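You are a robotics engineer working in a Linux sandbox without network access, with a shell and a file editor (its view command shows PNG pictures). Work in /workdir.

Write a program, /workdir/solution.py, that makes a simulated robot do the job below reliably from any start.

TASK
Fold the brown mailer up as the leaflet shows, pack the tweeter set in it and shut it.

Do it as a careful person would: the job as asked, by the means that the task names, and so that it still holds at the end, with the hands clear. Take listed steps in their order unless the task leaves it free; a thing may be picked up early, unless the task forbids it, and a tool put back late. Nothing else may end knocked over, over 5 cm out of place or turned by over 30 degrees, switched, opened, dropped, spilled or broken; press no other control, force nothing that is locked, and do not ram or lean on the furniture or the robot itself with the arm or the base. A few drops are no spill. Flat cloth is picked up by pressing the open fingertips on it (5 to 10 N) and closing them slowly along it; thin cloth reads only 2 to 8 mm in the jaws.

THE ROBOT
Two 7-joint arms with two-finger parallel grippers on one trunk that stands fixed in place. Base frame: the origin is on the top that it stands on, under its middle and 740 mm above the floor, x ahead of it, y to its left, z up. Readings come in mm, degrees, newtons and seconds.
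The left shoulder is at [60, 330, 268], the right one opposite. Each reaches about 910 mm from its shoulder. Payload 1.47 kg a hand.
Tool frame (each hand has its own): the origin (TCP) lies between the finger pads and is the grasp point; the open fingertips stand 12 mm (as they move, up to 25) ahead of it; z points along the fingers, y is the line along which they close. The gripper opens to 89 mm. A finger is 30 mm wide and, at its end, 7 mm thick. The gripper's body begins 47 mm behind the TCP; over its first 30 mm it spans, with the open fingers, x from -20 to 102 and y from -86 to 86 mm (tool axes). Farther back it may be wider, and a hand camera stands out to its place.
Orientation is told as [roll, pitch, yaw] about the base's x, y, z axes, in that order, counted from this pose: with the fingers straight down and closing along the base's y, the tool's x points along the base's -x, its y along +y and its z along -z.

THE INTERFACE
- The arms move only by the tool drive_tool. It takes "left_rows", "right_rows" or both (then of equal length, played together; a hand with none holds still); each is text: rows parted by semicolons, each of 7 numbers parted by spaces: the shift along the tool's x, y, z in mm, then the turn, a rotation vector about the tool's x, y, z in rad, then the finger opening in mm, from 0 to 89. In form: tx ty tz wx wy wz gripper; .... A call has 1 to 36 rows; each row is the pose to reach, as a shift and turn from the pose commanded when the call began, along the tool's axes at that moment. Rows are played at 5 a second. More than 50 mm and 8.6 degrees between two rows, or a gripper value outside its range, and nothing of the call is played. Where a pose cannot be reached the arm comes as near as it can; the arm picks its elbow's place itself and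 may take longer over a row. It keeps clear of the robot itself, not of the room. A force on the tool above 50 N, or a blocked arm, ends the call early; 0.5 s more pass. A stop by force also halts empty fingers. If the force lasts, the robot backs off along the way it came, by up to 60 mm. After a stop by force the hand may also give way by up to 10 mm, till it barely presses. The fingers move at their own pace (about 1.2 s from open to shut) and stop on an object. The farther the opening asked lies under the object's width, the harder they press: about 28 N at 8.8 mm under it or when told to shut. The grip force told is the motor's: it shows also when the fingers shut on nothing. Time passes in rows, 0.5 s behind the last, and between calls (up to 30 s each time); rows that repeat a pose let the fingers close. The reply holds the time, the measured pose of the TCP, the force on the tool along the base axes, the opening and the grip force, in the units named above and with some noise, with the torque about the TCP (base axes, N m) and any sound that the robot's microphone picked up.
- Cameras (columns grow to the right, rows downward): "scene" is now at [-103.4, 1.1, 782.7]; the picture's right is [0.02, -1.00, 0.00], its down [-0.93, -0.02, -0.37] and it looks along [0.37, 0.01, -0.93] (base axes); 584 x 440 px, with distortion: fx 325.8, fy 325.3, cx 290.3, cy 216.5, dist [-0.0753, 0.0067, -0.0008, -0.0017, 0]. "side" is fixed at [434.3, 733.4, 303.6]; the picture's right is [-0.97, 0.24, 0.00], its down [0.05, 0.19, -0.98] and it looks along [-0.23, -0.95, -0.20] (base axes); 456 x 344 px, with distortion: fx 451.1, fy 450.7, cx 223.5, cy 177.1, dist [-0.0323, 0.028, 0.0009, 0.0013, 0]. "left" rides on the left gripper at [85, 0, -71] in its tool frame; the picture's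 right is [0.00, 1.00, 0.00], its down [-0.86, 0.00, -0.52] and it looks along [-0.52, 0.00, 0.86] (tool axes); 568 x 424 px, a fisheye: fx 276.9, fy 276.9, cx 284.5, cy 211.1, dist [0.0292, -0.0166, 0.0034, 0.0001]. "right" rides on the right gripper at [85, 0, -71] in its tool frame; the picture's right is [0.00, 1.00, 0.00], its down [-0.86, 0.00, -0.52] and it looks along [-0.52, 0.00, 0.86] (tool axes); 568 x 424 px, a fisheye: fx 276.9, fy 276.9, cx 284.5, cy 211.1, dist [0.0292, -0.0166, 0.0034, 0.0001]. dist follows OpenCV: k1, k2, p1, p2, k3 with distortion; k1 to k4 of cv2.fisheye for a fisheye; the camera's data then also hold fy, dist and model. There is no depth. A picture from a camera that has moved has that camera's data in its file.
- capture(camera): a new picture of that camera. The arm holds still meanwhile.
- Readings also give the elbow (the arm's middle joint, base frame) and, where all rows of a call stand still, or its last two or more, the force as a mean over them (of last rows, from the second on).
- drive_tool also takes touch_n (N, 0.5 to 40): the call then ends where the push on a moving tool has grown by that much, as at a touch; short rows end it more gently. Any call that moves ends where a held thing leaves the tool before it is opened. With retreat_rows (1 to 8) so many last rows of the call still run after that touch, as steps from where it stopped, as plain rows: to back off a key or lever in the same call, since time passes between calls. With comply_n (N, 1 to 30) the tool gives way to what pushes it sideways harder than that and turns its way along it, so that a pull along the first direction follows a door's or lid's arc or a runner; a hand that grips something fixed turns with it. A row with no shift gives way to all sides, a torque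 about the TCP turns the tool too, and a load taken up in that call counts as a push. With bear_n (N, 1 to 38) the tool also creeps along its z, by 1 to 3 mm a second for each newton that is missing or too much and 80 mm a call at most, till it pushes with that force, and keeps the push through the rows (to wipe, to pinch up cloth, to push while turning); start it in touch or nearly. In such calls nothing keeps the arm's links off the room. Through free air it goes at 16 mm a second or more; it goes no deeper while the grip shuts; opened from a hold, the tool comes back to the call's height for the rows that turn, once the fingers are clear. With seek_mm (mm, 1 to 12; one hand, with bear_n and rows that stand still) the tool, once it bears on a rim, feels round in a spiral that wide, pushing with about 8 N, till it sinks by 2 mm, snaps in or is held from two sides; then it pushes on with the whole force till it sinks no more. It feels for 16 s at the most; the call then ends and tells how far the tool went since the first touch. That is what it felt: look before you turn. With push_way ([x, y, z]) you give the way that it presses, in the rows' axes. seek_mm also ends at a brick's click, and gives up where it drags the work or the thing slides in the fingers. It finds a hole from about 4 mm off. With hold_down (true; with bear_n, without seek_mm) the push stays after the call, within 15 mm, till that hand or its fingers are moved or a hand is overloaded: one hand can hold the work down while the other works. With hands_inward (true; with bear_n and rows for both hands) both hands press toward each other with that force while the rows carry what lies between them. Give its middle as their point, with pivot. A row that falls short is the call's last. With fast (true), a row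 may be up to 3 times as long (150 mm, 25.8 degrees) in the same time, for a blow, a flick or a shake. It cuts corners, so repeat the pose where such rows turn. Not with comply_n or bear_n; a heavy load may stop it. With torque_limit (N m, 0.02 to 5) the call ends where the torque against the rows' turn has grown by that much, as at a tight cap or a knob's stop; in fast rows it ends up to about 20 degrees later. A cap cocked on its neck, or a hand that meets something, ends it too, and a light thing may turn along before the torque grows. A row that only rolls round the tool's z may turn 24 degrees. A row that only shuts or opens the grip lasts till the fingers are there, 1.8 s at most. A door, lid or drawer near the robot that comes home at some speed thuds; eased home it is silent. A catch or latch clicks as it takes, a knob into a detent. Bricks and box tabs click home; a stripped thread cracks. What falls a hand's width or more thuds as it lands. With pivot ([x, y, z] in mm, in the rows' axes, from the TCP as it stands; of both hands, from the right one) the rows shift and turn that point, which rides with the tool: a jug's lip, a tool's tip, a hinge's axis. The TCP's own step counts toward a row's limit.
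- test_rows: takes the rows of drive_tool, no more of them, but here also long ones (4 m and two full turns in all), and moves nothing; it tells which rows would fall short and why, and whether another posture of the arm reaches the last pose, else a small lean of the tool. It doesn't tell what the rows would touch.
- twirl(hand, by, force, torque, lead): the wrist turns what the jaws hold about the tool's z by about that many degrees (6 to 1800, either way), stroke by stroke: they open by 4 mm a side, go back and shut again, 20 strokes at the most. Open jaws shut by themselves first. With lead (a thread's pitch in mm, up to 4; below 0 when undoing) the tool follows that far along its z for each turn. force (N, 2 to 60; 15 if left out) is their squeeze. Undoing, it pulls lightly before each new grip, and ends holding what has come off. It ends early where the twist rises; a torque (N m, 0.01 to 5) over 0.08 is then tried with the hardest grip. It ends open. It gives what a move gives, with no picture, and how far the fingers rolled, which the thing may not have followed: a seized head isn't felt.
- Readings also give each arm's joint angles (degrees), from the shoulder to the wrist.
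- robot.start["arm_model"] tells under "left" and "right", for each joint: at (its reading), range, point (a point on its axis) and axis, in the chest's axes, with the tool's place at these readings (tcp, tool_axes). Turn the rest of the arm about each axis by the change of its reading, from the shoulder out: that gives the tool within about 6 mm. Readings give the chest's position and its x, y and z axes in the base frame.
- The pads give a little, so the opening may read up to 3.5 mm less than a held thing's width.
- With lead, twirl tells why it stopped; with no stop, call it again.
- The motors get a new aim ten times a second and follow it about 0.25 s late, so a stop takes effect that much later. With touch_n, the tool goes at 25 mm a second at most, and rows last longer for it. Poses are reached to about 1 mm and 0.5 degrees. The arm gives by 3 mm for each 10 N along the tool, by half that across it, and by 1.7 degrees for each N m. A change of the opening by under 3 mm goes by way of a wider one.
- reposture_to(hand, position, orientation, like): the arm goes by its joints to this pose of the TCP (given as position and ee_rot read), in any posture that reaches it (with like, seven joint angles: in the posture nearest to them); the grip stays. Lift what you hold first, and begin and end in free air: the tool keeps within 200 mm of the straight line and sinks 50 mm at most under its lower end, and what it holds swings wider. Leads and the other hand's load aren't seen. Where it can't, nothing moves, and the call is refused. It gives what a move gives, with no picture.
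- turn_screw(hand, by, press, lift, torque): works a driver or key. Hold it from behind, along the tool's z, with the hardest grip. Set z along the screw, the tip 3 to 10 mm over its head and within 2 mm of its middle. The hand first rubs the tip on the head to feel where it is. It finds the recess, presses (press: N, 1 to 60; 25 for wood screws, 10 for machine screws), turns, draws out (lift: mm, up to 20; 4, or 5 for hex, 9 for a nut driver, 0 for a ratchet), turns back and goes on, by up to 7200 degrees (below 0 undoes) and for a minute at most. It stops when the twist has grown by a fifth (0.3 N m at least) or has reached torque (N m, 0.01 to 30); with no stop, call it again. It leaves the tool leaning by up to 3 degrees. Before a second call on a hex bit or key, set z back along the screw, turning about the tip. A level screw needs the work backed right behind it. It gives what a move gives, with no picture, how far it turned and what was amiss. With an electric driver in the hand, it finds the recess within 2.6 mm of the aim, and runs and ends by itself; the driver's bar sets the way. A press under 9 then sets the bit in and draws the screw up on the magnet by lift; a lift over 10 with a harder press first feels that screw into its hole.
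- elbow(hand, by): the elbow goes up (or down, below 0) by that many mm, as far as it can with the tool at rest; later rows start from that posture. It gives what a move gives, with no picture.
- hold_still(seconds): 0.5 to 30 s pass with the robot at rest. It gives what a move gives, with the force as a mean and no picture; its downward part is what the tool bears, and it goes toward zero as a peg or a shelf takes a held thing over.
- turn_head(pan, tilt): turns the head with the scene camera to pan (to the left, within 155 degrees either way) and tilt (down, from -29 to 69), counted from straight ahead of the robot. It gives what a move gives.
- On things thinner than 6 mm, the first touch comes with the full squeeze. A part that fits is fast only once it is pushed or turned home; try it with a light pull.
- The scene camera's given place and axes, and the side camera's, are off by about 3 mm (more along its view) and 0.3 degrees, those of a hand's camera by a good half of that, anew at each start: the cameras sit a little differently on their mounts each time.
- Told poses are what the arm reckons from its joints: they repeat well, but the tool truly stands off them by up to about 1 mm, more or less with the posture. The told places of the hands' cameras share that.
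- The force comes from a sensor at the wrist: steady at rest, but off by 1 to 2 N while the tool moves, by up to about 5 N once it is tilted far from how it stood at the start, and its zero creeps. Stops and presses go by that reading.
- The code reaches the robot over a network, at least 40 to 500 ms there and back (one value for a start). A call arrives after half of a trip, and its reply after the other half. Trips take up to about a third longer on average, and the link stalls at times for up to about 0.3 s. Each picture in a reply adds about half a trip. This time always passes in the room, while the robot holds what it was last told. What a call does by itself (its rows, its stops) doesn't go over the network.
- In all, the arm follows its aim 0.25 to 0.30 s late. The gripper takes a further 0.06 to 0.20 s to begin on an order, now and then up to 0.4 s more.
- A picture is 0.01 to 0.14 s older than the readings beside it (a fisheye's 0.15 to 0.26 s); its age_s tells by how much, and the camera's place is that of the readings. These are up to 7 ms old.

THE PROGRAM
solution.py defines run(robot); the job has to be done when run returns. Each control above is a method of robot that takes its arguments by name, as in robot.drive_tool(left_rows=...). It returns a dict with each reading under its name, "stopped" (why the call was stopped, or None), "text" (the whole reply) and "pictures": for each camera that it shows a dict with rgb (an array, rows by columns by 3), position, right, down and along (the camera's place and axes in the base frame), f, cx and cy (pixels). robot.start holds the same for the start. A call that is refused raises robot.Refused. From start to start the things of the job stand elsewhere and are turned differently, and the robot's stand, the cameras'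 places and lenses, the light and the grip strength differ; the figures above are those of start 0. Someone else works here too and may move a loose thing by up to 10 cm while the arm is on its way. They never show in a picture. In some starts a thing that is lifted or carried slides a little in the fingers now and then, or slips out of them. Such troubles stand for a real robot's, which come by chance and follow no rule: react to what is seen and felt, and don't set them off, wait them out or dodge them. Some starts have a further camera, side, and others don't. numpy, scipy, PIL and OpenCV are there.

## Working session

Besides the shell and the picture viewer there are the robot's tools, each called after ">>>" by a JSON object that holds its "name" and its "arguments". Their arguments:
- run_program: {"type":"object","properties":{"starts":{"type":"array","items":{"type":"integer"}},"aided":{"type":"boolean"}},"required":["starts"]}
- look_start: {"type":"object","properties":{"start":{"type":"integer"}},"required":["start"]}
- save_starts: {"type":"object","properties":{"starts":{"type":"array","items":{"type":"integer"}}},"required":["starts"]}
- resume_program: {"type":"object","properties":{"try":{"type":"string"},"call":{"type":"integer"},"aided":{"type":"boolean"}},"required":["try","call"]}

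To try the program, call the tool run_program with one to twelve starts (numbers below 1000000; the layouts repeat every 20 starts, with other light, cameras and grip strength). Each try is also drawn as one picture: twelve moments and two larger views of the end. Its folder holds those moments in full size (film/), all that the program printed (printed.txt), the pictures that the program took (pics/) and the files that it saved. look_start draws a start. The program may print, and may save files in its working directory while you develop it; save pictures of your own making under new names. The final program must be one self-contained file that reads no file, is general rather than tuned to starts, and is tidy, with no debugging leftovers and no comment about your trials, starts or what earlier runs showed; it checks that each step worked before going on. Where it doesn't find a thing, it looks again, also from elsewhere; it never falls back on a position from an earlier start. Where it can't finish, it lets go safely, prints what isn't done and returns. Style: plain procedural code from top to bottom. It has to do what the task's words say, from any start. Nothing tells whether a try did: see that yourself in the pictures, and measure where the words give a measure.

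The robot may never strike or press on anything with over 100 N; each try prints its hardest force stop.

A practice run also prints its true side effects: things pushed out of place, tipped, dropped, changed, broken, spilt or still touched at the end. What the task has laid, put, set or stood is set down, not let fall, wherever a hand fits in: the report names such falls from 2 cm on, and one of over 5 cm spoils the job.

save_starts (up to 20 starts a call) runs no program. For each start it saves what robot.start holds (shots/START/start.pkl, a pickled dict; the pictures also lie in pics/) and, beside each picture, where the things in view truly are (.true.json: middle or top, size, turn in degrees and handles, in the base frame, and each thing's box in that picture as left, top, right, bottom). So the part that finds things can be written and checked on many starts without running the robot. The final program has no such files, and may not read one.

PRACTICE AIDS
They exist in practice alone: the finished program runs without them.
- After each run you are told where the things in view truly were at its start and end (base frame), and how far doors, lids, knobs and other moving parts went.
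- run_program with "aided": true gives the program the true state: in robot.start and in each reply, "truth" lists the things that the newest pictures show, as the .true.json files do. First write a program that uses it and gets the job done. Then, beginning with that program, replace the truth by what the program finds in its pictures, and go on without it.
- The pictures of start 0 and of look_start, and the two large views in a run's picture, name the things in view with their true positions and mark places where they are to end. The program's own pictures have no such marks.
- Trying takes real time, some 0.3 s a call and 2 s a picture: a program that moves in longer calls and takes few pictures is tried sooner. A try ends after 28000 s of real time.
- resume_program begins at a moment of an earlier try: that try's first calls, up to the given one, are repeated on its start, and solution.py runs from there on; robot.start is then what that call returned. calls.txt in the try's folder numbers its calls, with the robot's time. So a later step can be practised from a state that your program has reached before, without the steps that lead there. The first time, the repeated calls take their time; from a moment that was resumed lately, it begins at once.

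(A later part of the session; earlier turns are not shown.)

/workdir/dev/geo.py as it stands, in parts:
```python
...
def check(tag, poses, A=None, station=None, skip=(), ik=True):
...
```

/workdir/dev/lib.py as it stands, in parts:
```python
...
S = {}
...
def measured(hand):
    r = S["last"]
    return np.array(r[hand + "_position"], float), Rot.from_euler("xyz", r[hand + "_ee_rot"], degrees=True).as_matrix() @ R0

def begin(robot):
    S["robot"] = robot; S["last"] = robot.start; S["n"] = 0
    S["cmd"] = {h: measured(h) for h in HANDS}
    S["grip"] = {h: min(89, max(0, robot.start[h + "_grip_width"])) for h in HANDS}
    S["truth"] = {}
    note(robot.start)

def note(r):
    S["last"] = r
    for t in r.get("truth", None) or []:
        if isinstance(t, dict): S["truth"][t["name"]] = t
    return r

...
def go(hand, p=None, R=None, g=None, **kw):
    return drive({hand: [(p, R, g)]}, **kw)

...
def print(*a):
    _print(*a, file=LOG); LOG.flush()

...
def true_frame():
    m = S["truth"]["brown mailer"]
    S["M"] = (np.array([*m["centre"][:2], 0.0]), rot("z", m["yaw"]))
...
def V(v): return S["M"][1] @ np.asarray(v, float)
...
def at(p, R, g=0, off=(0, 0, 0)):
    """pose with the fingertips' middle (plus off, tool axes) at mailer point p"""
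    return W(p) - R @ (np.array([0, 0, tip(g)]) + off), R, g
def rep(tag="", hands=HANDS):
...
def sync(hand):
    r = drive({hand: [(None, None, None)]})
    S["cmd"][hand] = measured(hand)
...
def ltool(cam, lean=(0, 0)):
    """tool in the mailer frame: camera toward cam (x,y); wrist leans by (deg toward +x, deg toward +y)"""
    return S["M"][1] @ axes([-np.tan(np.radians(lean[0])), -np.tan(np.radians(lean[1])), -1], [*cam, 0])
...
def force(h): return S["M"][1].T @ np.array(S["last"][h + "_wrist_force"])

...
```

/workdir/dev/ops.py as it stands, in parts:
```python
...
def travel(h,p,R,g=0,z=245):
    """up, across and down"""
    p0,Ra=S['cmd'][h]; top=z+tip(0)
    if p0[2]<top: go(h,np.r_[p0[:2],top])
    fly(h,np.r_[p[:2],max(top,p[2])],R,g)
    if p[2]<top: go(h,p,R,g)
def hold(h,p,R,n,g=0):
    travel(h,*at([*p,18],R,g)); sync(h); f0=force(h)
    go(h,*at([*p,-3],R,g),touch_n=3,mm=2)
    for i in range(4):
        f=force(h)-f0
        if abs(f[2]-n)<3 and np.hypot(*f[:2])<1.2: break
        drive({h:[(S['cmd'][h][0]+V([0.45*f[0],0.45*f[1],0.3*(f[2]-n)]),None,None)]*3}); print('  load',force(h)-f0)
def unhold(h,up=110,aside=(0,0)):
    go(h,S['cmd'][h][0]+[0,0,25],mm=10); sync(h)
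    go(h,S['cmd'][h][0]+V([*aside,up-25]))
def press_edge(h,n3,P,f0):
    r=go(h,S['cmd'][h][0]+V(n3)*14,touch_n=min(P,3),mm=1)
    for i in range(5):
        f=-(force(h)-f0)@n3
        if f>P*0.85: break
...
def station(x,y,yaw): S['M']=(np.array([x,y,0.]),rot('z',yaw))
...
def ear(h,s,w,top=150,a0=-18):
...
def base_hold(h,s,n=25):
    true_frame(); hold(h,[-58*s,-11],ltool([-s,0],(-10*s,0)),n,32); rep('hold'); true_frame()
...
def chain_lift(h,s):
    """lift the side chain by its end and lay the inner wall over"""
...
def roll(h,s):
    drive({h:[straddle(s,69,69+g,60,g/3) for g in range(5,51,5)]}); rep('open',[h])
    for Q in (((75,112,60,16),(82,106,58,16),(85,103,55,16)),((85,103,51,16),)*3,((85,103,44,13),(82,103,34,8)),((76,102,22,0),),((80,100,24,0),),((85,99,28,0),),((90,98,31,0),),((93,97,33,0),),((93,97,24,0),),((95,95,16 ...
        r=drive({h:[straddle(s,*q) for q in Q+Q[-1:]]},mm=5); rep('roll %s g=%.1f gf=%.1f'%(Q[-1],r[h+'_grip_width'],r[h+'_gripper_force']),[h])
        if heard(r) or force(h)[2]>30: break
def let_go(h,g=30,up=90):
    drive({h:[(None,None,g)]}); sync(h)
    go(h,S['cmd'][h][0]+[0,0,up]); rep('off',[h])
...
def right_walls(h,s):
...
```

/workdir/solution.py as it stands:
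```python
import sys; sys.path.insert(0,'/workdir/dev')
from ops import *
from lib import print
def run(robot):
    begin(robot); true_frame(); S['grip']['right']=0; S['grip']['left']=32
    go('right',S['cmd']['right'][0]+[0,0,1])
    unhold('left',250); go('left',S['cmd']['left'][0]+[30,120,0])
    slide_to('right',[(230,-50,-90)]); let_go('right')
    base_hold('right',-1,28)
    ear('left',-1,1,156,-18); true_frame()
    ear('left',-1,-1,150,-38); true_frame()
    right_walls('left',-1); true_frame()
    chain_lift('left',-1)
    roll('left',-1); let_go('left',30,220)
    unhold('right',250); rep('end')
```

```bash
cd /workdir && cat runs/014_start7/solution.py && cat dev/geo.py && cat dev/cam.py && cat dev/lg && ls runs | tail -5 && ls dev
```

```text
import sys; sys.path.insert(0,'/workdir/dev')
from lib import *
from lib import print
import geo
def gap(): return geo.dist(geo.cloud(*measured('left'),S['grip']['left']),*measured('right'),S['grip']['right'])
def clamp(points,target,leans,g=0):
    """points: {hand:(x,y)} on the edge; normal: outward"""
    true_frame(); ways={}; RR={}; PP={}
    for h,(p,n,cam) in points.items():
        n=np.array([*n,0.]); along=np.array([*cam,0.])
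        z=np.array([0,0,-1.])-np.tan(np.radians(leans[h][0]))*along+np.tan(np.radians(leans[h][1]))*n
        R=V(np.eye(3))@axes(z,along); RR[h]=R
        C=[np.array([sx*15,sy*7,0]) for sx in(-1,1) for sy in(-1,1)]
        off=min(C,key=lambda c:(R@c)[2]*100+(R@c)@V(n)) if abs(leans[h][0])>1 else np.array([0,-7*np.sign(R[:,1]@V(n)),0])
        PP[h]=lambda d,zz,p=p,n=n,R=R,off=off: at(np.array([*p,zz])+n*d,R,0,off)
    drive({h:[PP[h](8,80),PP[h](8,8)] for h in points})
    for h in points: sync(h)
    zz={}
    for h in points:
        r=go(h,*PP[h](8,-3),touch_n=2,mm=1)
        zz[h]=(S['cmd'][h][0]-PP[h](8,0)[0])[2]+0.8 if r['stopped'] else -1.5
        go(h,*PP[h](8,zz[h]))
    print(zz); rep('down')
    r=drive({h:[PP[h](-5,zz[h])] for h in points},touch_n=2,mm=0.7); rep('clamp')
    r=drive({h:[(None,None,None)]*3 for h in points}); rep('clamped')
    c=S['M'][0]; y0=np.degrees(np.arctan2(S['M'][1][1,0],S['M'][1][0,0])); turn=(target[2]-y0+180)%360-180; shift=np.r_[target[:2],0]-c
    p0=dict(S['cmd'])
    for U in (np.linspace(0,.5,11)[1:],np.linspace(.5,1,11)[1:]):
        drive({h:[(c+shift*u+rot('z',turn*u)@(p0[h][0]-c),rot('z',turn*u)@p0[h][1],0) for u in U] for h in points}); true_frame(); rep('moved')
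    drive({h:[(S['cmd'][h][0]+V([*points[h][1],0])*8,None,None),(S['cmd'][h][0]+V([*points[h][1],0])*8+[0,0,100],None,None)] for h in points})
    for h in points: sync(h)
    rep('left it')
def run(robot):
    begin(robot); true_frame(); go_home()
    R=vert(0)
    drive({'left':[([300,100,200],R,0)],'right':[([300,-100,200],R,0)]})
    go('right',[300,60,200],mm=10); print('gap',gap(),measured('right')[0],measured('left')[0]); print(S['last']['text'][:300]); sync('right')
    drive({h:[(HOME[h],R,0)] for h in HANDS})
    clamp({'left':((147.5,-76),(1,0),(0,-1)),'right':((-147.5,-76),(-1,0),(0,-1))},(262,-112,45),{'left':(0,3),'right':(25,3)})
    drive({h:[(HOME[h],R,0)] for h in HANDS})
    clamp({'left':((45,265),(0,1),(1,0)),'right':((45,-109.7),(0,-1),(1,0))},(215,-140,0),{'left':(8,3),'right':(8,3)})
"""offline clearance checks"""
import numpy as np, itertools
from scipy.spatial.transform import Rotation as Rot
from kin import fk, natural
def tip(g):
    s = (g / 2 - 9) / 55
    return 12 + 55 * np.sqrt(1 - s * s) - 42.0
def rot(axis, deg):
    return Rot.from_rotvec(np.eye(3)["xyz".index(axis)] * np.radians(deg)).as_matrix()
def boxes(g):
    t = tip(g); B = []
    for s in (-1, 1):
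        def yb(a, b): return sorted([s * a, s * b])
        B.append(("tip", (-15, 15), yb(g/2, g/2+7), (t-19, t)))
        B.append(("fing", (-15, 15), yb(g/2, g/2+11.5), (t-46, t-19)))
        B.append(("link", (-15, 15), yb(0 if g < 20 else g/2, g/2+20), (t-60, t-46)))
        B.append(("link2", (-15, 15), yb(0 if g < 20 else 20, g/2+44), (t-80, t-63)))
    B += [("body", (-22, 28), (-50, 50), (-80, -45)), ("body2", (-33, 35), (-46, 46), (-150, -80)), ("rear", (-58, -33), (-18, 18), (-118, -80)),
          ("cam", (78, 108), (-14, 14), (-97, -67)), ("stalk", (35, 85), (-8, 8), (-125, -90)), ("flange", (-37, 37), (-37, 45), (-188, -150)), ("l6", (-42, 42), (-42, 42), (-298, -188))]
    return [(n, np.array([np.mean(x), np.mean(y), np.mean(z)]), np.array([np.ptp(x), np.ptp(y), np.ptp(z)]) / 2) for n, x, y, z in B]
def surf(c, h, step=6):
    ax = [np.linspace(-a, a, max(2, int(2 * a / step) + 2)) for a in h]
    P = np.array(np.meshgrid(*ax)).reshape(3, -1).T
    return P[(np.abs(np.abs(P) - h) < 1e-9).any(1)] + c
_c = {}
def cloud(p, R, g):
    k = round(g)
    if k not in _c: _c[k] = np.vstack([surf(c, h, 5 if h.max() < 30 else 10) for n, c, h in boxes(k)])
    return _c[k] @ R.T + p
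def dist(P, p, R, g, skip=()):
    Q = (P - p) @ R; best = (1e9, "")
    for n, c, h in boxes(g):
        if n in skip: continue
        d = np.abs(Q - c) - h
        v = (np.linalg.norm(np.maximum(d, 0), axis=1) + np.minimum(d.max(1), 0)).min()
        best = min(best, (round(float(v), 1), n))
    return best
def mast():
    P = []
    for z in np.arange(0, 600, 8):
        r = 50 if z < 60 else 20
        P += [[-103 * z / 783 + r * np.cos(a), r * np.sin(a), z] for a in np.arange(0, 6.28, .25)]
    P += list(surf(np.array([35, 0, 80]), np.array([35, 25, 10])))
    for y in (-330, 330):
        for z in np.arange(0, 320, 10):
            r = 63 if z < 15 else 50
            P += [[60 + r * np.cos(a), y + r * np.sin(a), z] for a in np.arange(0, 6.28, .2)]
    return np.array(P)
MAST = mast()
import cv2
def fill(poly, step=4):
    poly = np.array(poly, np.float32); lo, hi = poly.min(0), poly.max(0)
    P = [(x, y) for x in np.arange(lo[0], hi[0], step) for y in np.arange(lo[1], hi[1], step) if cv2.pointPolygonTest(poly, (float(x), float(y)), False) >= 0]
    for a, b in zip(poly, np.roll(poly, -1, 0)):
        P += [a + (b - a) * u for u in np.linspace(0, 1, int(np.linalg.norm(b - a) / 2) + 2)]
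    return np.c_[np.array(P), np.full(len(P), 1.5)]
def rect(x0, x1, y0, y1): return [(x0, y0), (x1, y0), (x1, y1), (x0, y1)]
PAN = {"base": (None, None, None, rect(-98.3, 98.3, -56.5, 56.5)),
       "FW": ("base", (0, -56.5), (-1, 0), rect(-95, 95, -109.7, -56.5)), "BW": ("base", (0, 56.5), (1, 0), rect(-95, 95, 56.5, 109.3)),
       "LID": ("BW", (0, 109.3), (1, 0), rect(-87, 87, 109.3, 219.2)),
       "TF": ("LID", (0, 219.2), (1, 0), [(-82.5, 219.2), (82.5, 219.2), (82.5, 248), (77, 260), (65, 265), (-65, 265), (-77, 260), (-82.5, 248)])}
for s, c in ((1, "r"), (-1, "l")):
    m = lambda L: [(s * x, y) for x, y in L]
    PAN[c + "fe"] = ("FW", (95 * s, 0), (0, -s), m([(95, -58), (147.5, -58), (147.5, -90), (124, -104), (95, -106)]))
    PAN[c + "be"] = ("BW", (95 * s, 0), (0, -s), m([(95, 58), (147.5, 58), (147.5, 90), (124, 104), (95, 106)]))
    PAN[c + "o"] = ("base", (98.3 * s, 0), (0, -s), m(rect(98.3, 151.3, -56, 56)))
    PAN[c + "t"] = (c + "o", (151.3 * s, 0), (0, -s), m(rect(151.3, 158, -53.5, 53.5)))
    PAN[c + "i"] = (c + "t", (158 * s, 0), (0, -s), m([(158, -53), (208.5, -50.5), (208.5, 50.5), (158, 53)]))
    PAN[c + "w"] = ("LID", (87 * s, 0), (0, -s), m([(87, 111), (100, 116), (122, 138), (132, 158), (132, 196), (87, 215)]))
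FILL = {k: fill(v[3]) for k, v in PAN.items()}
def folded(P, name, A):
    P = np.array(P, float)
    while PAN[name][0]:
        par, o, ax, _ = PAN[name]; o = np.array([*o, 1.5])
        P = (P - o) @ Rot.from_rotvec(np.array([*ax, 0]) * np.radians(A.get(name, 0))).as_matrix().T + o
        name = par
    return P
def card(A, station):
    return {k: folded(FILL[k], k, A) @ rot("z", station[2]).T + [station[0], station[1], 0] for k in PAN}
def check(tag, poses, A=None, station=None, skip=(), ik=True):
    out = tag + ":"
    for h, (p, R, g) in poses.items():
        C = cloud(p, R, g)
        out += " %s[mast %s" % (h[0], dist(MAST, p, R, g)[0])
        out += " z%.0f" % cloud(p, R, g)[((C - p) @ R)[:, 2] < tip(g) - 45][:, 2].min()
        out += " x%.0f" % (C[:, 0] - 0.3 * C[:, 2])[C[:, 2] < 280].max()
        if ik:
            q, e = natural(h, p, R); out += " J4=%.0f J6=%.0f J7=%.0f%s" % (q[3], q[5], q[6], " FAIL" if e > 0.01 else "")
        if A is not None:
            D = sorted((dist(P, p, R, g), k) for k, P in card(A, station).items() if k not in skip and P[:, 2].max() > 5)
            out += " " + " ".join("%s-%s %.0f" % (k, d[1], d[0] - 1.5) for d, k in D[:3] if d[0] < 25)
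        out += "]"
    if len(poses) == 2: out += " hands %s" % (dist(cloud(*poses["left"]), *poses["right"]),)
    print(out)
import numpy as np, cv2, json
def load(path):
    d=json.load(open(path.replace('.png','.json'))); d['rgb']=cv2.imread(path)[:,:,::-1].copy(); return d
def project(pic,P):
    P=np.asarray(P,float); d=P-np.array(pic['position'],float)
    x,y,z=d@np.array(pic['right']),d@np.array(pic['down']),d@np.array(pic['along'])
    k=list(pic.get('dist') or [0]*5); fy=pic.get('fy',pic['f'])
    if pic.get('model')=='fisheye':
        r=np.hypot(x,y)+1e-9; t=np.arctan2(r,z); t2=t*t
        s=t*(1+t2*(k[0]+t2*(k[1]+t2*(k[2]+t2*k[3]))))/r
        u,v=x*s,y*s; ok=t<1.25
    else:
        zz=np.maximum(z,1e-3); a,b=x/zz,y/zz; r2=a*a+b*b; g=1+r2*(k[0]+r2*(k[1]+r2*k[4]))
        u=a*g+2*k[2]*a*b+k[3]*(r2+2*a*a); v=b*g+k[2]*(r2+2*b*b)+2*k[3]*a*b; ok=(z>0)&(r2<2.0)
    return np.stack([np.where(ok,u*pic['f']+pic['cx'],-1e3),np.where(ok,v*fy+pic['cy'],-1e3)],-1)
def ortho(pic,c,yaw,x0,x1,y0,y1,res=0.5,z=3):
    a=np.radians(yaw); X,Y=np.meshgrid(np.arange(x0,x1,res),np.arange(y1,y0,-res))
    P=np.stack([c[0]+X*np.cos(a)-Y*np.sin(a),c[1]+X*np.sin(a)+Y*np.cos(a),X*0+z],-1)
    uv=project(pic,P).astype(np.float32)
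    return cv2.remap(pic['rgb'],uv[...,0],uv[...,1],cv2.INTER_CUBIC)
def grid(im,x0,x1,y0,y1,res,step=20):
    im=im.copy()
    for x in np.arange(np.ceil(x0/step)*step,x1,step):
        cv2.putText(im,'%d'%x,(int((x-x0)/res)-10,12),0,0.35,(255,255,0))
        for y in np.arange(np.ceil(y0/step)*step,y1,step):
            cv2.circle(im,(int((x-x0)/res),int((y1-y)/res)),1,(255,0,0) if x and y else (0,0,255),-1)
    for y in np.arange(np.ceil(y0/step)*step,y1,step):
        cv2.putText(im,'%d'%y,(0,int((y1-y)/res)+4),0,0.35,(255,255,0))
    return im
#!/usr/bin/env python3
import sys,re,glob,time,os
f=os.environ.get('RUN') or sorted(glob.glob('/workdir/runs/*'))[-1]
pat=sys.argv[1] if len(sys.argv)>1 else '.'; w=int(sys.argv[2]) if len(sys.argv)>2 else 220
calls={}
for l in open(f+'/calls.txt'):
    p=l.split()
    if len(p)>2 and p[0].isdigit(): calls[p[1]]=p[0]
on=False; last={}
for l in open(f+'/log.txt'):
    on=on or re.search(pat,l)
    if not on or l.startswith('repose'): continue
    l=re.sub(r'@([\d.]+)',lambda m:'#'+calls.get(m[1],'?'),l.rstrip())
    def ang(m):
        v=float(m[2]); old=last.get(m[1],0)
        if abs(v-old)<0.5 or (abs(v)<2 and abs(old)<2): return ''
        last[m[1]]=v; return m[0]
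    l=re.sub(r' (FW|BW|[lr][fb]e|[lr][otiw]|LID|TF)=(-?[\d.]+)',ang,l)
    m=re.search(r'M=\[[^\]]*\] \S+ tilt\S+',l)
    if m:
        if last.get('M')==m[0]: l=l.replace(m[0],'')
        last['M']=m[0]
    l=re.sub(r' +',' ',l).replace('.0,',',').replace('[ ','[').replace(' tilt0','').replace(', 2.0]',']').rstrip('| ')
    print(l[:w])
print(open(f+'/calls.txt').read().split('\n')[-2][:60]); print(open(f+'/printed.txt').read()[-400:].strip()); print(time.strftime('%H:%M'))
038_start7
039_start7
040_start7
041_start7
042_start7
__pycache__
cam.py
geo.py
kin.py
kin0.py
last
lg
lib.py
mont.py
ops.py
t1.py
t2.py
```

```bash
cd /workdir && ls runs/042_start7 runs/042_start7/film | head -40; RUN=runs/042_start7 dev/lg . 200 | head -70; RUN=runs/041_start7 dev/lg . 200 | tail -30
```

```text
runs/042_start7:
calls.txt
film
film.png
log.txt
printed.txt
solution.py
trace.txt

runs/042_start7/film:
00_452s.png
01_475s.png
02_475s.png
03_504s.png
04_531s.png
05_531s.png
06_559s.png
07_559s.png
08_589s.png
09_621s.png
10_621s.png
11_632s.png
 stopped: stopped in row 3 (left hand): the held thing left the tool; the commanded pose is now the
#257 carried R tip=[94. -13. 26.1] F=[0.1 -0.6 1.3] | M=[230, -49] -90 FW=84.2 BW=85.9 lfe=-35.3 rfe=89.5 rbe=89.5 ro=89.9 rt=80.6 ri=99.8 LID=3.4 TF=6.7
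#260 off R tip=[93.5 -13.1 115.7] F=[0.8 -0.3 -1. ] | M=[230, -50] -90 lbe=-13.9 ri=98.5
 load [2.5 -4.7 25.8]
 load [2.3 -2.1 26.1]
 !! off right [3.5 3. 8.3] []
 load [1.5 -0.9 25.2]
 !! off right [3.6 3.8 9.1] []
 load [0.6 -0.4 26.9]
#270 hold L tip=[-276. 20.1 253.9] F=[0. 0. -0.6] R tip=[57.4 -10.8 5.1] F=[1.3 -0.7 25.9] | LID=2.9
#277 ear 156 L tip=[-71.4 29. 13.8] F=[-7.4 0.2 0. ] | M=[235, -52] -93 lbe=137 lw=6.2
#278 dwell L tip=[-70.9 28.8 13.6] F=[-6.3 0.5 -0.3] | M=[235, -53] -93 lbe=136 lw=7.5
#279 ear back L tip=[-118.3 24.9 13.3] F=[0.1 -0. -0.7] | lbe=79.7
#281 off L tip=[-140.2 -0.1 75.4] F=[-0.2 0. -0.3]
#286 ear 150 L tip=[-73.3 -25.6 12.6] F=[-1. 0.7 -0.9] | M=[235, -52] -93 lfe=151.3
#287 dwell L tip=[-73.3 -25.6 12.8] F=[-1.1 0.4 -0.4]
#288 ear back L tip=[-116.3 -28. 12.5] F=[-0.2 0.4 -0.5] | lfe=89.7
#290 off L tip=[-121.9 -27.5 72.3] F=[-0.4 0.2 -0.6]
#293 FW push -58 L tip=[-60.2 -74.5 36.5] F=[-1.4 -3.8 0.7] | FW=89.6 LID=2.4
#294 FW left L tip=[-60.1 -95.6 101.6] F=[-0.4 0.7 -0.4]
#297 BW push 46 L tip=[-60.3 61.3 159.8] F=[-0. 2.5 -0.5] | BW=88 LID=8.7 TF=0.8
#298 BW left L tip=[-119.9 144.8 214.8] F=[-0.3 0.3 -0.8] | LID=2.9
#310 push 0.5 L tip=[-205. 0.2 0.2] F=[-0.8 0.3 0. ] | M=[234, -71] -93
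#311 lift 5 P=-0.0 L tip=[-204.3 0.5 9.7] F=[-0.1 0.3 -0.7]
#312 lift 11 P=0.3 L tip=[-201. 0.5 20.6] F=[-0.5 0.3 -0.6]
#313 lift 17 P=0.1 L tip=[-196.9 0.2 31. ] F=[-0.3 0.3 -0.7]
#314 lift 24 P=0.1 L tip=[-191.4 -0.1 42.7] F=[-0.4 0.3 -0.7]
#315 low L tip=[-231.6 -0.2 0.8] F=[-0.3 0.3 -0.7]
#321 push -0.0 L tip=[-211.9 -0.1 0.3] F=[-0.2 0.5 -0.3] | M=[234, -71] -94
#322 lift 12 P=-0.1 L tip=[-208.8 -0.3 11.1] F=[-0.1 0.2 -0.6]
#323 lift 20 P=0.0 L tip=[-203.5 -0.4 25.7] F=[-0.3 0.2 -0.8]
#324 lift 32 P=-0.3 L tip=[-192.5 -0.1 45.7] F=[-0.1 0.2 -0.8]
#325 lift 48 P=-0.0 L tip=[-173.6 -0.8 68.2] F=[-0.5 0.4 -0.7]
#326 lift 66 P=-0.1 L tip=[-145.7 -0.2 85.7] F=[-0.3 0.2 -0.5]
#327 push (100, 86, 1) L tip=[-107.1 -12. 86.3] F=[-0.1 0.2 -0.3]
#328 push (72, 76) L tip=[-79.4 -11.5 76.6] F=[-0.2 0.1 -0.3]
#329 push (62, 60) L tip=[-69.2 -11.5 61. ] F=[-0.5 0.2 -0.3]
#330 open L tip=[-94.7 -11.9 53.2] F=[-0.4 0.2 -0.9]
#331 roll (85, 103, 55, 16) g=18.5 gf=0.1 L tip=[-94.1 -12.2 53.1] F=[-0. 0.2 -0.2]
#332 roll (85, 103, 51, 16) g=18.5 gf=0.0 L tip=[-94.3 -12. 49.3] F=[-0.1 -0. -0.3]
#333 roll (82, 103, 34, 8) g=21.1 gf=0.1 L tip=[-92.4 -11.9 33.1] F=[-0.3 0.1 -0.3] | M=[234, -71] -93 lfe=95.9
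 !! off left [3.7 -5. 6.5] []
#334 roll (76, 102, 22, 0) g=26.8 gf=1.1 L tip=[-83.6 -7.9 28.6] F=[1.2 3.5 14.2] | M=[234, -72] -93 FW=91.5 lfe=114.6
#335 roll (80, 100, 24, 0) g=20.0 gf=0.3 L tip=[-86.1 -9.1 28.6] F=[1.1 3.2 9.6] | M=[232, -71] -93 lfe=108.4
#336 roll (85, 99, 28, 0) g=14.1 gf=0.4 L tip=[-91. -11.3 29. ] F=[0.2 1.5 2.4] | M=[230, -70] -91 lfe=99.6
#337 roll (90, 98, 31, 0) g=7.9 gf=0.1 L tip=[-94.2 -12.2 31.3] F=[-0.4 0.2 -0.5] | lfe=89.5 lbe=73.3
#338 roll (93, 97, 33, 0) g=4.0 gf=3.0 L tip=[-95.1 -12.2 33.6] F=[-0. 0.3 -0.2] | lbe=70.1
#339 roll (93, 97, 24, 0) g=4.0 gf=2.7 L tip=[-91.4 -12. 29.6] F=[-1.6 -4. 14.7] | M=[232, -70] -90 BW=89.4 lfe=92.4 lbe=74.1
 !! off left [0. -9.4 13.3] []
#340 roll (95, 95, 16, 0) g=3.5 gf=17.3 L tip=[-84.8 -11.5 29.1] F=[-1.6 -12.1 39.1] | lfe=99.6 lbe=81.9
 !! off left [-0.3 -9.5 13.6] []
 !! off left [-0.3 -9.5 13.7] []
 !! off left [-1.5 2.8 -12.6] []
#343 off L tip=[-88. -13.6 236.7] F=[-0.2 0.3 -0.5] | M=[232, -69] -90 BW=88.8 lfe=89.5 lbe=79.6 LID=1.7
 !! off right [3.7 2.2 10. ] []
 !! off right [3.9 2.4 10. ] []
#346 end L tip=[-88.3 -13.4 236.3] F=[-0.2 0.1 -0.3] R tip=[57.2 -11.7 255.8] F=[0.9 -0.5 -1.2]
346 631.8 s drive_tool

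00:29
#241 roll (78, 103, 30, 4) g=26.0 gf=0.8 R tip=[91.8 -13.2 27.4] F=[-1.7 0.2 1.8] | M=[236, 36] -89 FW=85.7 BW=85.9 lfe=-35.3 rfe=89.5 lbe=-13.9 rbe=89.5 ro=88.7 rt=97.5 ri=57
#242 roll (75, 103, 22, 0) g=28.8 gf=1.5 R tip=[91. -14. 19.6] F=[-1.6 -0.5 -0.7] | ri=60.2
#243 roll (79, 103, 24, 0) g=25.3 gf=2.1 R tip=[91.5 -13.4 20.8] F=[-4.9 -0.2 -1.6] | rt=96.6 ri=63.4
#244 roll (83, 102, 27, 0) g=20.9 gf=4.3 R tip=[91.3 -13.5 25.1] F=[-6.9 -1.4 -2. ] | M=[236, 35] -89 rt=95.8 ri=64.5
#245 roll (87, 101, 30, 0) g=18.7 gf=10.5 R tip=[92.5 -13.3 27.3] F=[-8.5 -1.1 -0.8] | M=[236, 34] -89 FW=85.1 rt=93.2 ri=68
#246 roll (90, 101, 32, 0) g=17.2 gf=12.4 R tip=[94.3 -13.3 29.5] F=[-9.2 -0.4 -3.5] | M=[236, 33, 3.0] -89 tilt1 rt=87.2 ri=76.8
#247 roll (92, 99, 33, 0) g=12.3 gf=10.4 R tip=[96.6 -13.5 29.7] F=[-3.7 -0. -2.5] | M=[236, 33] -89 FW=84.3 ro=89.3 rt=71.4 ri=102.2
#248 roll (93, 97, 33, 0) g=9.2 gf=13.1 R tip=[97.9 -13.6 29.2] F=[-0.1 0.2 -1.1] | ro=90 ri=108.8
#249 roll (93, 97, 26, 0) g=9.7 gf=11.2 R tip=[97.3 -13.4 26.1] F=[3.4 -1. 10.1] | rfe=90 rbe=90 ro=90.5 rt=80.5 ri=99.9
['heard: click, click'] []
#250 roll (95, 95, 26, 0) g=9.7 gf=19.5 R tip=[97.3 -13.3 26.1] F=[3.5 -1.3 11. ]
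#252 roll (95, 95, 16, 0) g=9.7 gf=19.9 R tip=[97.7 -12.3 19.2] F=[7.1 -2.5 20.1] | rt=83 ri=97.5
#254 opened R tip=[97.8 -12.3 20.1] F=[0.6 -0.1 -0.9] | rfe=89.4 rbe=89.4 ro=89.5 ri=96.1
#256 off R tip=[96.7 -13.4 103.6] F=[0.5 -0. -0.7] | M=[237, 33] -89
256 470.8 s capture

00:29
```

View /workdir/start0/pics/000_scene.png

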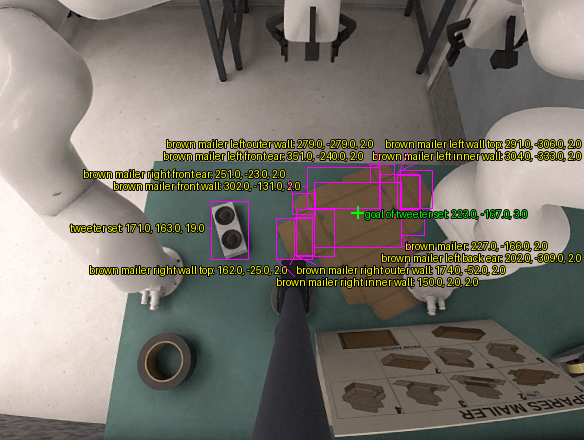

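```bash
cd /workdir && python3 - <<'E'
s=open('dev/ops.py').read()
a=s.index("def hold(h,p,R,n,g=0):"); b=s.index("def unhold")
s=s[:a]+'''def hold(h,p,R,n,g=0):
    travel(h,*at([*p,18],R,g)); sync(h); f0=force(h)
    go(h,*at([*p,-3],R,g),touch_n=3,mm=2)
    way=[float(v) for v in R.T@[0,0,-1]]; p0=S['cmd'][h][0]
    shift=np.zeros(3)
    for i in range(4):
        d=R.T@shift
        rows='; '.join(['%.2f %.2f %.2f 0 0 0 %g'%(*d,g)]*(8 if i==0 else 4))
        note(S['robot'].drive_tool(**{h+'_rows':rows},bear_n=n,hold_down=True,push_way=way)); p0=p0+shift
        f=force(h)-f0; print('  load',f)
        if np.hypot(*f[:2])<1.2: break
        shift=V([0.6*f[0],0.6*f[1],0])
    S['cmd'][h]=(np.r_[p0[:2],measured(h)[0][2]-0.3*n],R)
'''+s[b:]
open('dev/ops.py','w').write(s)
E
cat > solution.py <<'E'
import sys; sys.path.insert(0,'/workdir/dev')
from ops import *
from lib import print
def run(robot):
    begin(robot); true_frame(); S['grip']['right']=30; S['grip']['left']=32
    base_hold('right',-1,28)
    ear('left',-1,1,156,-18); rep('h',['right']); true_frame()
    ear('left',-1,-1,150,-38); true_frame()
    right_walls('left',-1); rep('h',['right']); true_frame()
    chain_lift('left',-1); rep('h',['right'])
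    roll('left',-1); let_go('left',30,220)
    unhold('right',250); rep('end')
E
```

```text
(no output)
```

>>> {"name": "resume_program", "arguments": {"try": "042_start7", "call": 260, "aided": true}}

```text
start 7: the program ran to its end; ended at 626 s after 81 calls; force stops 0; side effects: none; picture: runs/043_start7/film.png
truly, at the start (base frame, mm): brown mailer middle [246.0, -151.0, 2.0], turned 79.0 degrees; tweeter set middle [205.0, 242.0, 19.0], turned 65.0 degrees; brown mailer inside top [242.0, -150.0, 3.0], turned 79.0 degrees; brown mailer right inner wall middle [280.0, 30.0, 2.0], turned to 0.0 degrees (shut 90.0, open 0.0); brown mailer left front ear middle [305.0, -283.0, 2.0], turned to -0.0 degrees (shut 90.0, open 0.0); brown mailer right wall top middle [275.0, 1.0, 2.0], turned to 0.0 degrees (shut 90.0, open 0.0); brown mailer right front ear middle [349.0, -48.0, 2.0], turned to -0.0 degrees (shut 90.0, open 0.0); brown mailer right outer wall middle [269.0, -28.0, 2.0], turned to -0.0 degrees (shut 90.0, open 0.0); brown mailer front wall middle [328.0, -166.0, 2.0], turned to 0.0 degrees (shut 90.0, open 0.0); brown mailer left wall top middle [218.0, -303.0, 2.0], turned to 0.0 degrees (shut 90.0, open 0.0); brown mailer left outer wall middle [224.0, -274.0, 2.0], turned to -0.0 degrees (shut 90.0, open 0.0); brown mailer left inner wall middle [213.0, -332.0, 2.0], turned to 0.0 degrees (shut 90.0, open 0.0); brown mailer right back ear middle [188.0, -18.0, 2.0], turned to 0.0 degrees (shut 90.0, open 0.0); brown mailer left back ear middle [144.0, -254.0, 2.0], turned to 0.0 degrees (shut 90.0, open 0.0); brown mailer right lid wing middle [103.0, -16.0, 2.0], turned to 0.0 degrees (shut 90.0, open 0.0);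 brown mailer back wall middle [165.0, -136.0, 2.0], turned to -0.0 degrees (shut 90.0, open 0.0)
truly, at the end (base frame, mm): brown mailer middle [233.0, -53.0, 2.0], turned -93.0 degrees; tweeter set middle [232.0, 331.0, 19.0], turned 179.0 degrees; brown mailer inside top [237.0, -53.0, 3.0], turned -93.0 degrees; brown mailer tuck flap middle [289.0, -56.0, 187.0], turned to 2.3 degrees (shut 90.0, open 0.0); brown mailer left lid wing middle [296.0, 50.0, 111.0], turned to 0.5 degrees (shut 90.0, open 0.0); brown mailer right lid wing middle [285.0, -162.0, 111.0], turned to 0.6 degrees (shut 90.0, open 0.0); brown mailer lid middle [291.0, -56.0, 109.0], turned to 2.7 degrees (shut 90.0, open 0.0); brown mailer left inner wall middle [239.0, 53.0, 59.0], turned to 49.7 degrees (shut 90.0, open 0.0); brown mailer right wall top middle [228.0, -148.0, 55.0], turned to 81.0 degrees (shut 90.0, open 0.0); brown mailer left wall top middle [240.0, 78.0, 46.0], turned to 56.6 degrees (shut 90.0, open 0.0); brown mailer left front ear middle [206.0, 44.0, 27.0], turned to 88.3 degrees (shut 90.0, open 0.0); brown mailer left back ear middle [271.0, 42.0, 28.0], turned to 84.8 degrees (shut 90.0, open 0.0); brown mailer left outer wall middle [239.0, 62.0, 22.0], turned to 50.6 degrees (shut 90.0, open 0.0); brown mailer right inner wall middle [228.0, -144.0, 30.0], turned to 98.1 degrees (shut 90.0, open 0.0); brown mailer right outer wall middle [228.0, -152.0, 28.0], turned to 89.5 degrees (shut 90.0, open 0.0); brown mailer right front ear middle [196.0, -146.0, 27.0], turned to 89.5 degrees (shut 90.0, open 0.0)
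truly, parts that move: brown mailer right inner wall turns from 90 (shut) to 0 (open) degrees: 0 at the start, 0 to 99.9 on the way, 98.1 at the end; brown mailer left front ear turns from 90 (shut) to 0 (open) degrees: -0 at the start, -35.3 to 149.5 on the way, 88.3 at the end; brown mailer right wall top turns from 90 (shut) to 0 (open) degrees: 0 at the start, 0 to 81 on the way, 81 at the end; brown mailer right front ear turns from 90 (shut) to 0 (open) degrees: -0 at the start, -0 to 90 on the way, 89.5 at the end; brown mailer right outer wall turns from 90 (shut) to 0 (open) degrees: -0 at the start, -0 to 90.4 on the way, 89.5 at the end; brown mailer front wall turns from 90 (shut) to 0 (open) degrees: 0 at the start, 0 to 89.6 on the way, 89.1 at the end; brown mailer left wall top turns from 90 (shut) to 0 (open) degrees: 0 at the start, 0 to 98.3 on the way, 56.6 at the end; brown mailer left outer wall turns from 90 (shut) to 0 (open) degrees: -0 at the start, -0 to 90.5 on the way, 50.6 at the end
```

```bash
cd /workdir && dev/lg . 200
```

```text
 load [4.3 -4.9 28.7]
 load [2. -2.2 31.3]
 load [0.2 -0.3 29.6]
#269 hold L tip=[-276.1 20. 253.9] F=[-0.2 0.2 -0.5] R tip=[58.6 -10.5 4.8] F=[0.9 -0.5 28.6] | M=[230, -50] -90 FW=84.2 BW=85.9 lfe=-35.3 rfe=89.4 lbe=-13.9 ro=89.5 rt=80.7 ri=98.5 LID=2.8 TF=6.6
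#276 ear 156 L tip=[-71.2 28.8 13.9] F=[-8.7 0.1 0.5] | M=[234, -52] -92 lbe=139.9 lw=5.8
#277 dwell L tip=[-70.8 29.1 13.8] F=[-6.7 0.1 0.6] | M=[234, -52] -93 lbe=139 lw=6.4
#278 ear back L tip=[-117.3 24.7 13.5] F=[0.1 0.2 -0.6] | lbe=81.9 lw=0.5
#280 off L tip=[-139.6 0.2 75.3] F=[0. 0. -0.5]
#280 h R tip=[60. -10.2 4.9] F=[3.3 0.3 29.2]
#285 ear 150 L tip=[-73.2 -25.4 13.4] F=[-0.8 0.4 0. ] | lfe=149.5
#286 dwell L tip=[-73.4 -25.4 13.4] F=[-0.6 0.9 -0.3]
#287 ear back L tip=[-116.7 -27.9 13.1] F=[-0.3 0.2 -0.7] | lfe=88.6
#289 off L tip=[-122.3 -28. 73.1] F=[-0.5 0.3 -0.6]
#292 FW push -58 L tip=[-59.6 -75.1 36.2] F=[-1.3 -4.3 0.7] | FW=89.6
#293 FW left L tip=[-59.2 -95.2 101.4] F=[-0.5 0.5 -0.6] | M=[235, -52] -93
#296 BW push 46 L tip=[-60.2 60.9 160.3] F=[0.5 2.1 -0.4] | M=[234, -52] -93 BW=87.8 LID=8.9 TF=2.3
#297 BW left L tip=[-119.8 145.4 215.5] F=[-0.2 0.5 -0.3] | LID=2.9
#299 h R tip=[58.1 -11.1 5. ] F=[3.5 1.4 30.2]
#307 push 11.2 L tip=[-224.4 -0.1 0.2] F=[-11.4 2. 3.2]
#308 lift 5 P=7.9 L tip=[-223.6 -0.9 8.4] F=[-8.1 -0.1 -0.4] | lo=2.1 lt=2.6 li=2.3
#309 lift 11 P=9.6 L tip=[-220.2 -1. 20. ] F=[-9.7 -0.6 1. ] | lt=11.1 li=11.1
#310 lift 17 P=8.1 L tip=[-216.1 -0.9 30.9] F=[-8.1 -0.4 1.4] | lt=14.9 li=14.7
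#311 lift 24 P=5.3 L tip=[-210.2 -0.9 43.2] F=[-5.3 -1.4 1.1] | lo=7.1 lt=20.2
#312 low L tip=[-230.8 0.1 0.7] F=[-0.1 -0.1 -0.3] | lt=4 li=-0.5
#315 push 4.7 L tip=[-224.2 0. 0.2] F=[-4.9 0.7 1. ]
#316 lift 12 P=6.0 L tip=[-222.3 -0.2 11.3] F=[-6.2 0.4 0.1] | lo=0.7 lt=9.6 li=4.1
#317 lift 20 P=6.2 L tip=[-217.6 -0.6 26.1] F=[-6.3 0.4 0.9] | lo=3.1 lt=15.6 li=9.7
#318 lift 32 P=3.0 L tip=[-207.4 -0.5 47.2] F=[-3.4 0.2 0.2] | lo=11.3 lt=20.9 li=13.3
#319 lift 48 P=2.0 L tip=[-187.2 -0.1 71.5] F=[-2.5 1. 0.3] | lo=24.9 lt=27.9
#320 lift 66 P=1.0 L tip=[-157.9 -0.3 89.8] F=[-1.4 0.2 0.2] | lbe=84.1 lo=46.1 li=10.1
#321 push (100, 86, 1) L tip=[-107.1 -12.1 86. ] F=[-0.9 0.4 0.4] | lbe=88.8 lo=83.3 lt=19.5 li=4.5
#322 push (72, 76) L tip=[-80.1 -11.5 76.1] F=[-3.4 -0.4 0.6] | lfe=90.1 lbe=90.1 lo=90.5 lt=37.9 li=11.8
#323 push (62, 60) L tip=[-68.6 -11.3 61.2] F=[-0.3 -0.7 1.8] | lt=70.3 li=10.7
#323 h R tip=[58.6 -11.3 4.9] F=[2.2 -0.1 29.3]
#324 open L tip=[-93.3 -11.8 53.9] F=[0.3 1.2 2.1] | lfe=89.4 lbe=89.3 lo=88.1 lt=73.6 li=8.7
#325 roll (85, 103, 55, 16) g=19.1 gf=2.5 L tip=[-92.8 -11.6 54. ] F=[-0.3 -0.4 4.2] | lo=87 lt=82 li=7
#326 roll (85, 103, 51, 16) g=18.7 gf=0.7 L tip=[-93.4 -11.5 49.6] F=[-0.1 -0.1 3.7] | lo=86.5 lt=95.6
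#327 roll (82, 103, 34, 8) g=22.4 gf=2.9 L tip=[-90.2 -11.3 33.9] F=[4.5 -0.3 0.9] | lo=88.4 lt=98.3 li=44.7
#328 roll (76, 102, 22, 0) g=27.3 gf=1.4 L tip=[-88. -11.5 22.4] F=[1.4 0.1 0.2] | li=52.5
#329 roll (80, 100, 24, 0) g=21.6 gf=3.3 L tip=[-90.3 -11.9 23. ] F=[-2.1 1.7 -2.4] | lo=89 li=60
#330 roll (85, 99, 28, 0) g=20.0 gf=10.4 L tip=[-90.4 -12. 27.1] F=[2.4 1.1 -4.8] | M=[234, -52, 3.0] -93 tilt1 lt=95.8 li=64.4
#331 roll (90, 98, 31, 0) g=17.6 gf=16.7 L tip=[-91.7 -12. 30.5] F=[3.8 -0.2 -4.7] | M=[234, -52, 5.0] -93 tilt2 FW=89.1 lt=87 li=77.1
#332 roll (93, 97, 33, 0) g=16.5 gf=14.4 L tip=[-92.2 -12. 32.3] F=[4.4 0.6 -5.2] | lt=82.1 li=84.4
#333 roll (93, 97, 24, 0) g=16.5 gf=14.0 L tip=[-93.5 -11.6 25.4] F=[-1.5 -1.4 5.3] | M=[234, -52] -93 lt=81 li=85.7
#334 roll (95, 95, 16, 0) g=17.6 gf=16.2 L tip=[-92.4 -10.6 21.1] F=[-6.8 -3.2 20.6] | lo=90.1 lt=78.1 li=88.7
#337 off L tip=[-93.2 -12.7 235.5] F=[-0.2 -0.1 -0.7] | lfe=88.4 lbe=84.8 li=49.7
 stopped: stopped in row 3 (right hand): the held thing left the tool; the commanded pose is now the
#341 end L tip=[-93.2 -12.6 235.7] F=[-0.3 0.3 -0.4] R tip=[61.9 -17.5 246.2] F=[0.8 -0.2 -1.1] | M=[233, -53] -93 lo=50.6 lt=56.6
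341 625.7 s drive_tool

00:35
```

```bash
cd /workdir && cat > dev/t3.py <<'E'
import sys,os; sys.path.insert(0,'/workdir/dev'); os.chdir('/tmp')
from ops import *
import builtins; print=builtins.print
import geo
def ear_pose2(s,w,phi,z=13,back=0,ly=-14,lx=25):
    r=np.interp(phi,[30,90],[46,36])
    t=np.radians(phi); d=np.array([s*np.cos(t),-w*np.sin(t),0]); n=np.array([-s*np.sin(t),-w*np.cos(t),0])
    R=ltool([-s*np.interp(phi,[30,90],[0,0.35]),-1],(s*np.interp(phi,[30,60,100,160],[36,31,31,lx]),np.interp(phi,[30,70,150],[8,0,ly])))
    Q=S['M'][1].T@R
    return at(np.array([95*s,58.5*w,z])+d*r-n*(1.5+back+15*abs(n@Q[:,0])+7*abs(n@Q[:,1])),R)
for s,h,o,st in ((-1,'left','right',(230,-50,-90)),(1,'right','left',(230,50,-90))):
    station(*st); c='l' if s<0 else 'r'
    H=at([-58*s,-11,4],ltool([-s,0],(-10*s,0)),32)
    for ly,lx in ((0,33),(-14,33),(-14,25),(-20,20)):
      for phi in (105,130,152):
        A={'FW':85,'BW':86,c+'fe':-30,c+'be':phi,'LID':3}
        geo.check('%d ly%d lx%d phi%d'%(s,ly,lx,phi),{h:ear_pose2(s,1,phi,ly=ly,lx=lx),o:H},A,st,skip=(c+'be',))
E
python3 dev/t3.py
```

```text
-1 ly0 lx33 phi105: l[mast 89.0 z40 x282 J4=161 J6=18 J7=150 lw-body2 -6 LID-body 6 BW-tip 18] r[mast 119.1 z47 x260 J4=175 J6=12 J7=118 FW-link2 8 LID-link2 10 rw-link2 10] hands (101.4, 'rear')
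-1 ly0 lx33 phi130: l[mast 85.4 z40 x282 J4=159 J6=18 J7=149 lw-body2 -6 LID-body 2 BW-tip 17] r[mast 119.1 z47 x260 J4=175 J6=12 J7=118 FW-link2 8 LID-link2 10 rw-link2 10] hands (92.0, 'rear')
-1 ly0 lx33 phi152: l[mast 85.5 z39 x287 J4=157 J6=19 J7=148 lw-body2 -9 LID-body -2 BW-fing 13] r[mast 119.1 z47 x260 J4=175 J6=12 J7=118 FW-link2 8 LID-link2 10 rw-link2 10] hands (82.4, 'rear')
-1 ly-14 lx33 phi105: l[mast 78.5 z41 x271 J4=160 J6=14 J7=136 lw-body2 3 LID-body 12 BW-tip 18] r[mast 119.1 z47 x260 J4=175 J6=12 J7=118 FW-link2 8 LID-link2 10 rw-link2 10] hands (101.1, 'rear')
-1 ly-14 lx33 phi130: l[mast 69.2 z40 x264 J4=173 J6=-36 J7=-92 lw-rear 4 LID-body 13 BW-tip 17] r[mast 119.1 z47 x260 J4=175 J6=12 J7=118 FW-link2 8 LID-link2 10 rw-link2 10] hands (90.1, 'rear')
-1 ly-14 lx33 phi152: l[mast 65.7 z39 x269 J4=173 J6=-40 J7=-95 lw-rear -3 LID-body 12 BW-tip 12] r[mast 119.1 z47 x260 J4=175 J6=12 J7=118 FW-link2 8 LID-link2 10 rw-link2 10] hands (80.2, 'rear')
-1 ly-14 lx25 phi105: l[mast 78.1 z41 x270 J4=160 J6=13 J7=137 lw-body2 4 LID-body 11 BW-tip 18] r[mast 119.1 z47 x260 J4=175 J6=12 J7=118 FW-link2 8 LID-link2 10 rw-link2 10] hands (100.2, 'rear')
-1 ly-14 lx25 phi130: l[mast 66.8 z43 x264 J4=172 J6=-29 J7=-89 lw-rear -1 LID-body 13 BW-tip 17] r[mast 119.1 z47 x260 J4=175 J6=12 J7=118 FW-link2 8 LID-link2 10 rw-link2 10] hands (84.4, 'rear')
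-1 ly-14 lx25 phi152: l[mast 61.2 z43 x268 J4=172 J6=-26 J7=-96 lw-rear -3 LID-body2 11 BW-tip 12] r[mast 119.1 z47 x260 J4=175 J6=12 J7=118 FW-link2 8 LID-link2 10 rw-link2 10] hands (70.7, 'rear')
-1 ly-20 lx20 phi105: l[mast 73.7 z42 x265 J4=173 J6=-32 J7=-88 lw-body2 8 LID-body 14 BW-tip 18] r[mast 119.1 z47 x260 J4=175 J6=12 J7=118 FW-link2 8 LID-link2 10 rw-link2 10] hands (99.6, 'rear')
-1 ly-20 lx20 phi130: l[mast 58.5 z43 x264 J4=174 J6=-28 J7=-99 lw-rear 2 BW-tip 17 LID-body 18] r[mast 119.1 z47 x260 J4=175 J6=12 J7=118 FW-link2 8 LID-link2 10 rw-link2 10] hands (80.2, 'rear')
-1 ly-20 lx20 phi152: l[mast 48.6 z42 x268 J4=171 J6=-25 J7=-114 lw-rear 8 BW-tip 12 LID-body 19] r[mast 119.1 z47 x260 J4=175 J6=12 J7=118 FW-link2 8 LID-link2 10 rw-link2 10] hands (65.0, 'rear')
1 ly0 lx33 phi105: r[mast 89.0 z40 x282 J4=161 J6=18 J7=150 rw-body2 -6 LID-body 6 BW-tip 18] l[mast 119.1 z47 x260 J4=175 J6=12 J7=118 FW-link2 8 LID-link2 10 lw-link2 10] hands (101.4, 'body')
1 ly0 lx33 phi130: r[mast 85.4 z40 x282 J4=159 J6=18 J7=149 rw-body2 -6 LID-body 2 BW-tip 17] l[mast 119.1 z47 x260 J4=175 J6=12 J7=118 FW-link2 8 LID-link2 10 lw-link2 10] hands (92.0, 'body')
1 ly0 lx33 phi152: r[mast 85.5 z39 x287 J4=157 J6=19 J7=148 rw-body2 -9 LID-body -2 BW-tip 13] l[mast 119.1 z47 x260 J4=175 J6=12 J7=118 FW-link2 8 LID-link2 10 lw-link2 10] hands (82.4, 'body')
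1 ly-14 lx33 phi105: r[mast 78.5 z41 x271 J4=160 J6=14 J7=136 rw-body2 3 LID-body 12 BW-tip 18] l[mast 119.1 z47 x260 J4=175 J6=12 J7=118 FW-link2 8 LID-link2 10 lw-link2 10] hands (101.1, 'body')
1 ly-14 lx33 phi130: r[mast 69.2 z40 x264 J4=173 J6=-36 J7=-92 rw-rear 4 LID-body 13 BW-tip 17] l[mast 119.1 z47 x260 J4=175 J6=12 J7=118 FW-link2 8 LID-link2 10 lw-link2 10] hands (90.2, 'body')
1 ly-14 lx33 phi152: r[mast 65.7 z39 x269 J4=173 J6=-40 J7=-95 rw-rear -3 LID-body 12 BW-tip 12] l[mast 119.1 z47 x260 J4=175 J6=12 J7=118 FW-link2 8 LID-link2 10 lw-link2 10] hands (80.2, 'body')
1 ly-14 lx25 phi105: r[mast 78.1 z41 x270 J4=160 J6=13 J7=137 rw-body2 3 LID-body 11 BW-tip 18] l[mast 119.1 z47 x260 J4=175 J6=12 J7=118 FW-link2 8 LID-link2 10 lw-link2 10] hands (100.2, 'body')
1 ly-14 lx25 phi130: r[mast 66.8 z43 x264 J4=172 J6=-29 J7=-89 rw-rear -1 LID-body 13 BW-tip 17] l[mast 119.1 z47 x260 J4=175 J6=12 J7=118 FW-link2 8 LID-link2 10 lw-link2 10] hands (84.4, 'body')
1 ly-14 lx25 phi152: r[mast 61.2 z43 x268 J4=172 J6=-26 J7=-96 rw-rear -2 LID-body2 11 BW-tip 12] l[mast 119.1 z47 x260 J4=175 J6=12 J7=118 FW-link2 8 LID-link2 10 lw-link2 10] hands (70.7, 'body')
1 ly-20 lx20 phi105: r[mast 73.7 z42 x265 J4=173 J6=-32 J7=-88 rw-body2 8 LID-body 14 BW-tip 18] l[mast 119.1 z47 x260 J4=175 J6=12 J7=118 FW-link2 8 LID-link2 10 lw-link2 10] hands (99.6, 'body')
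1 ly-20 lx20 phi130: r[mast 58.5 z43 x264 J4=174 J6=-28 J7=-99 rw-rear 2 BW-tip 17 LID-body 18] l[mast 119.1 z47 x260 J4=175 J6=12 J7=118 FW-link2 8 LID-link2 10 lw-link2 10] hands (80.2, 'body')
1 ly-20 lx20 phi152: r[mast 48.6 z42 x268 J4=171 J6=-25 J7=-114 rw-rear 8 BW-tip 12 LID-body 19] l[mast 119.1 z47 x260 J4=175 J6=12 J7=118 FW-link2 8 LID-link2 10 lw-link2 10] hands (65.0, 'body')
```

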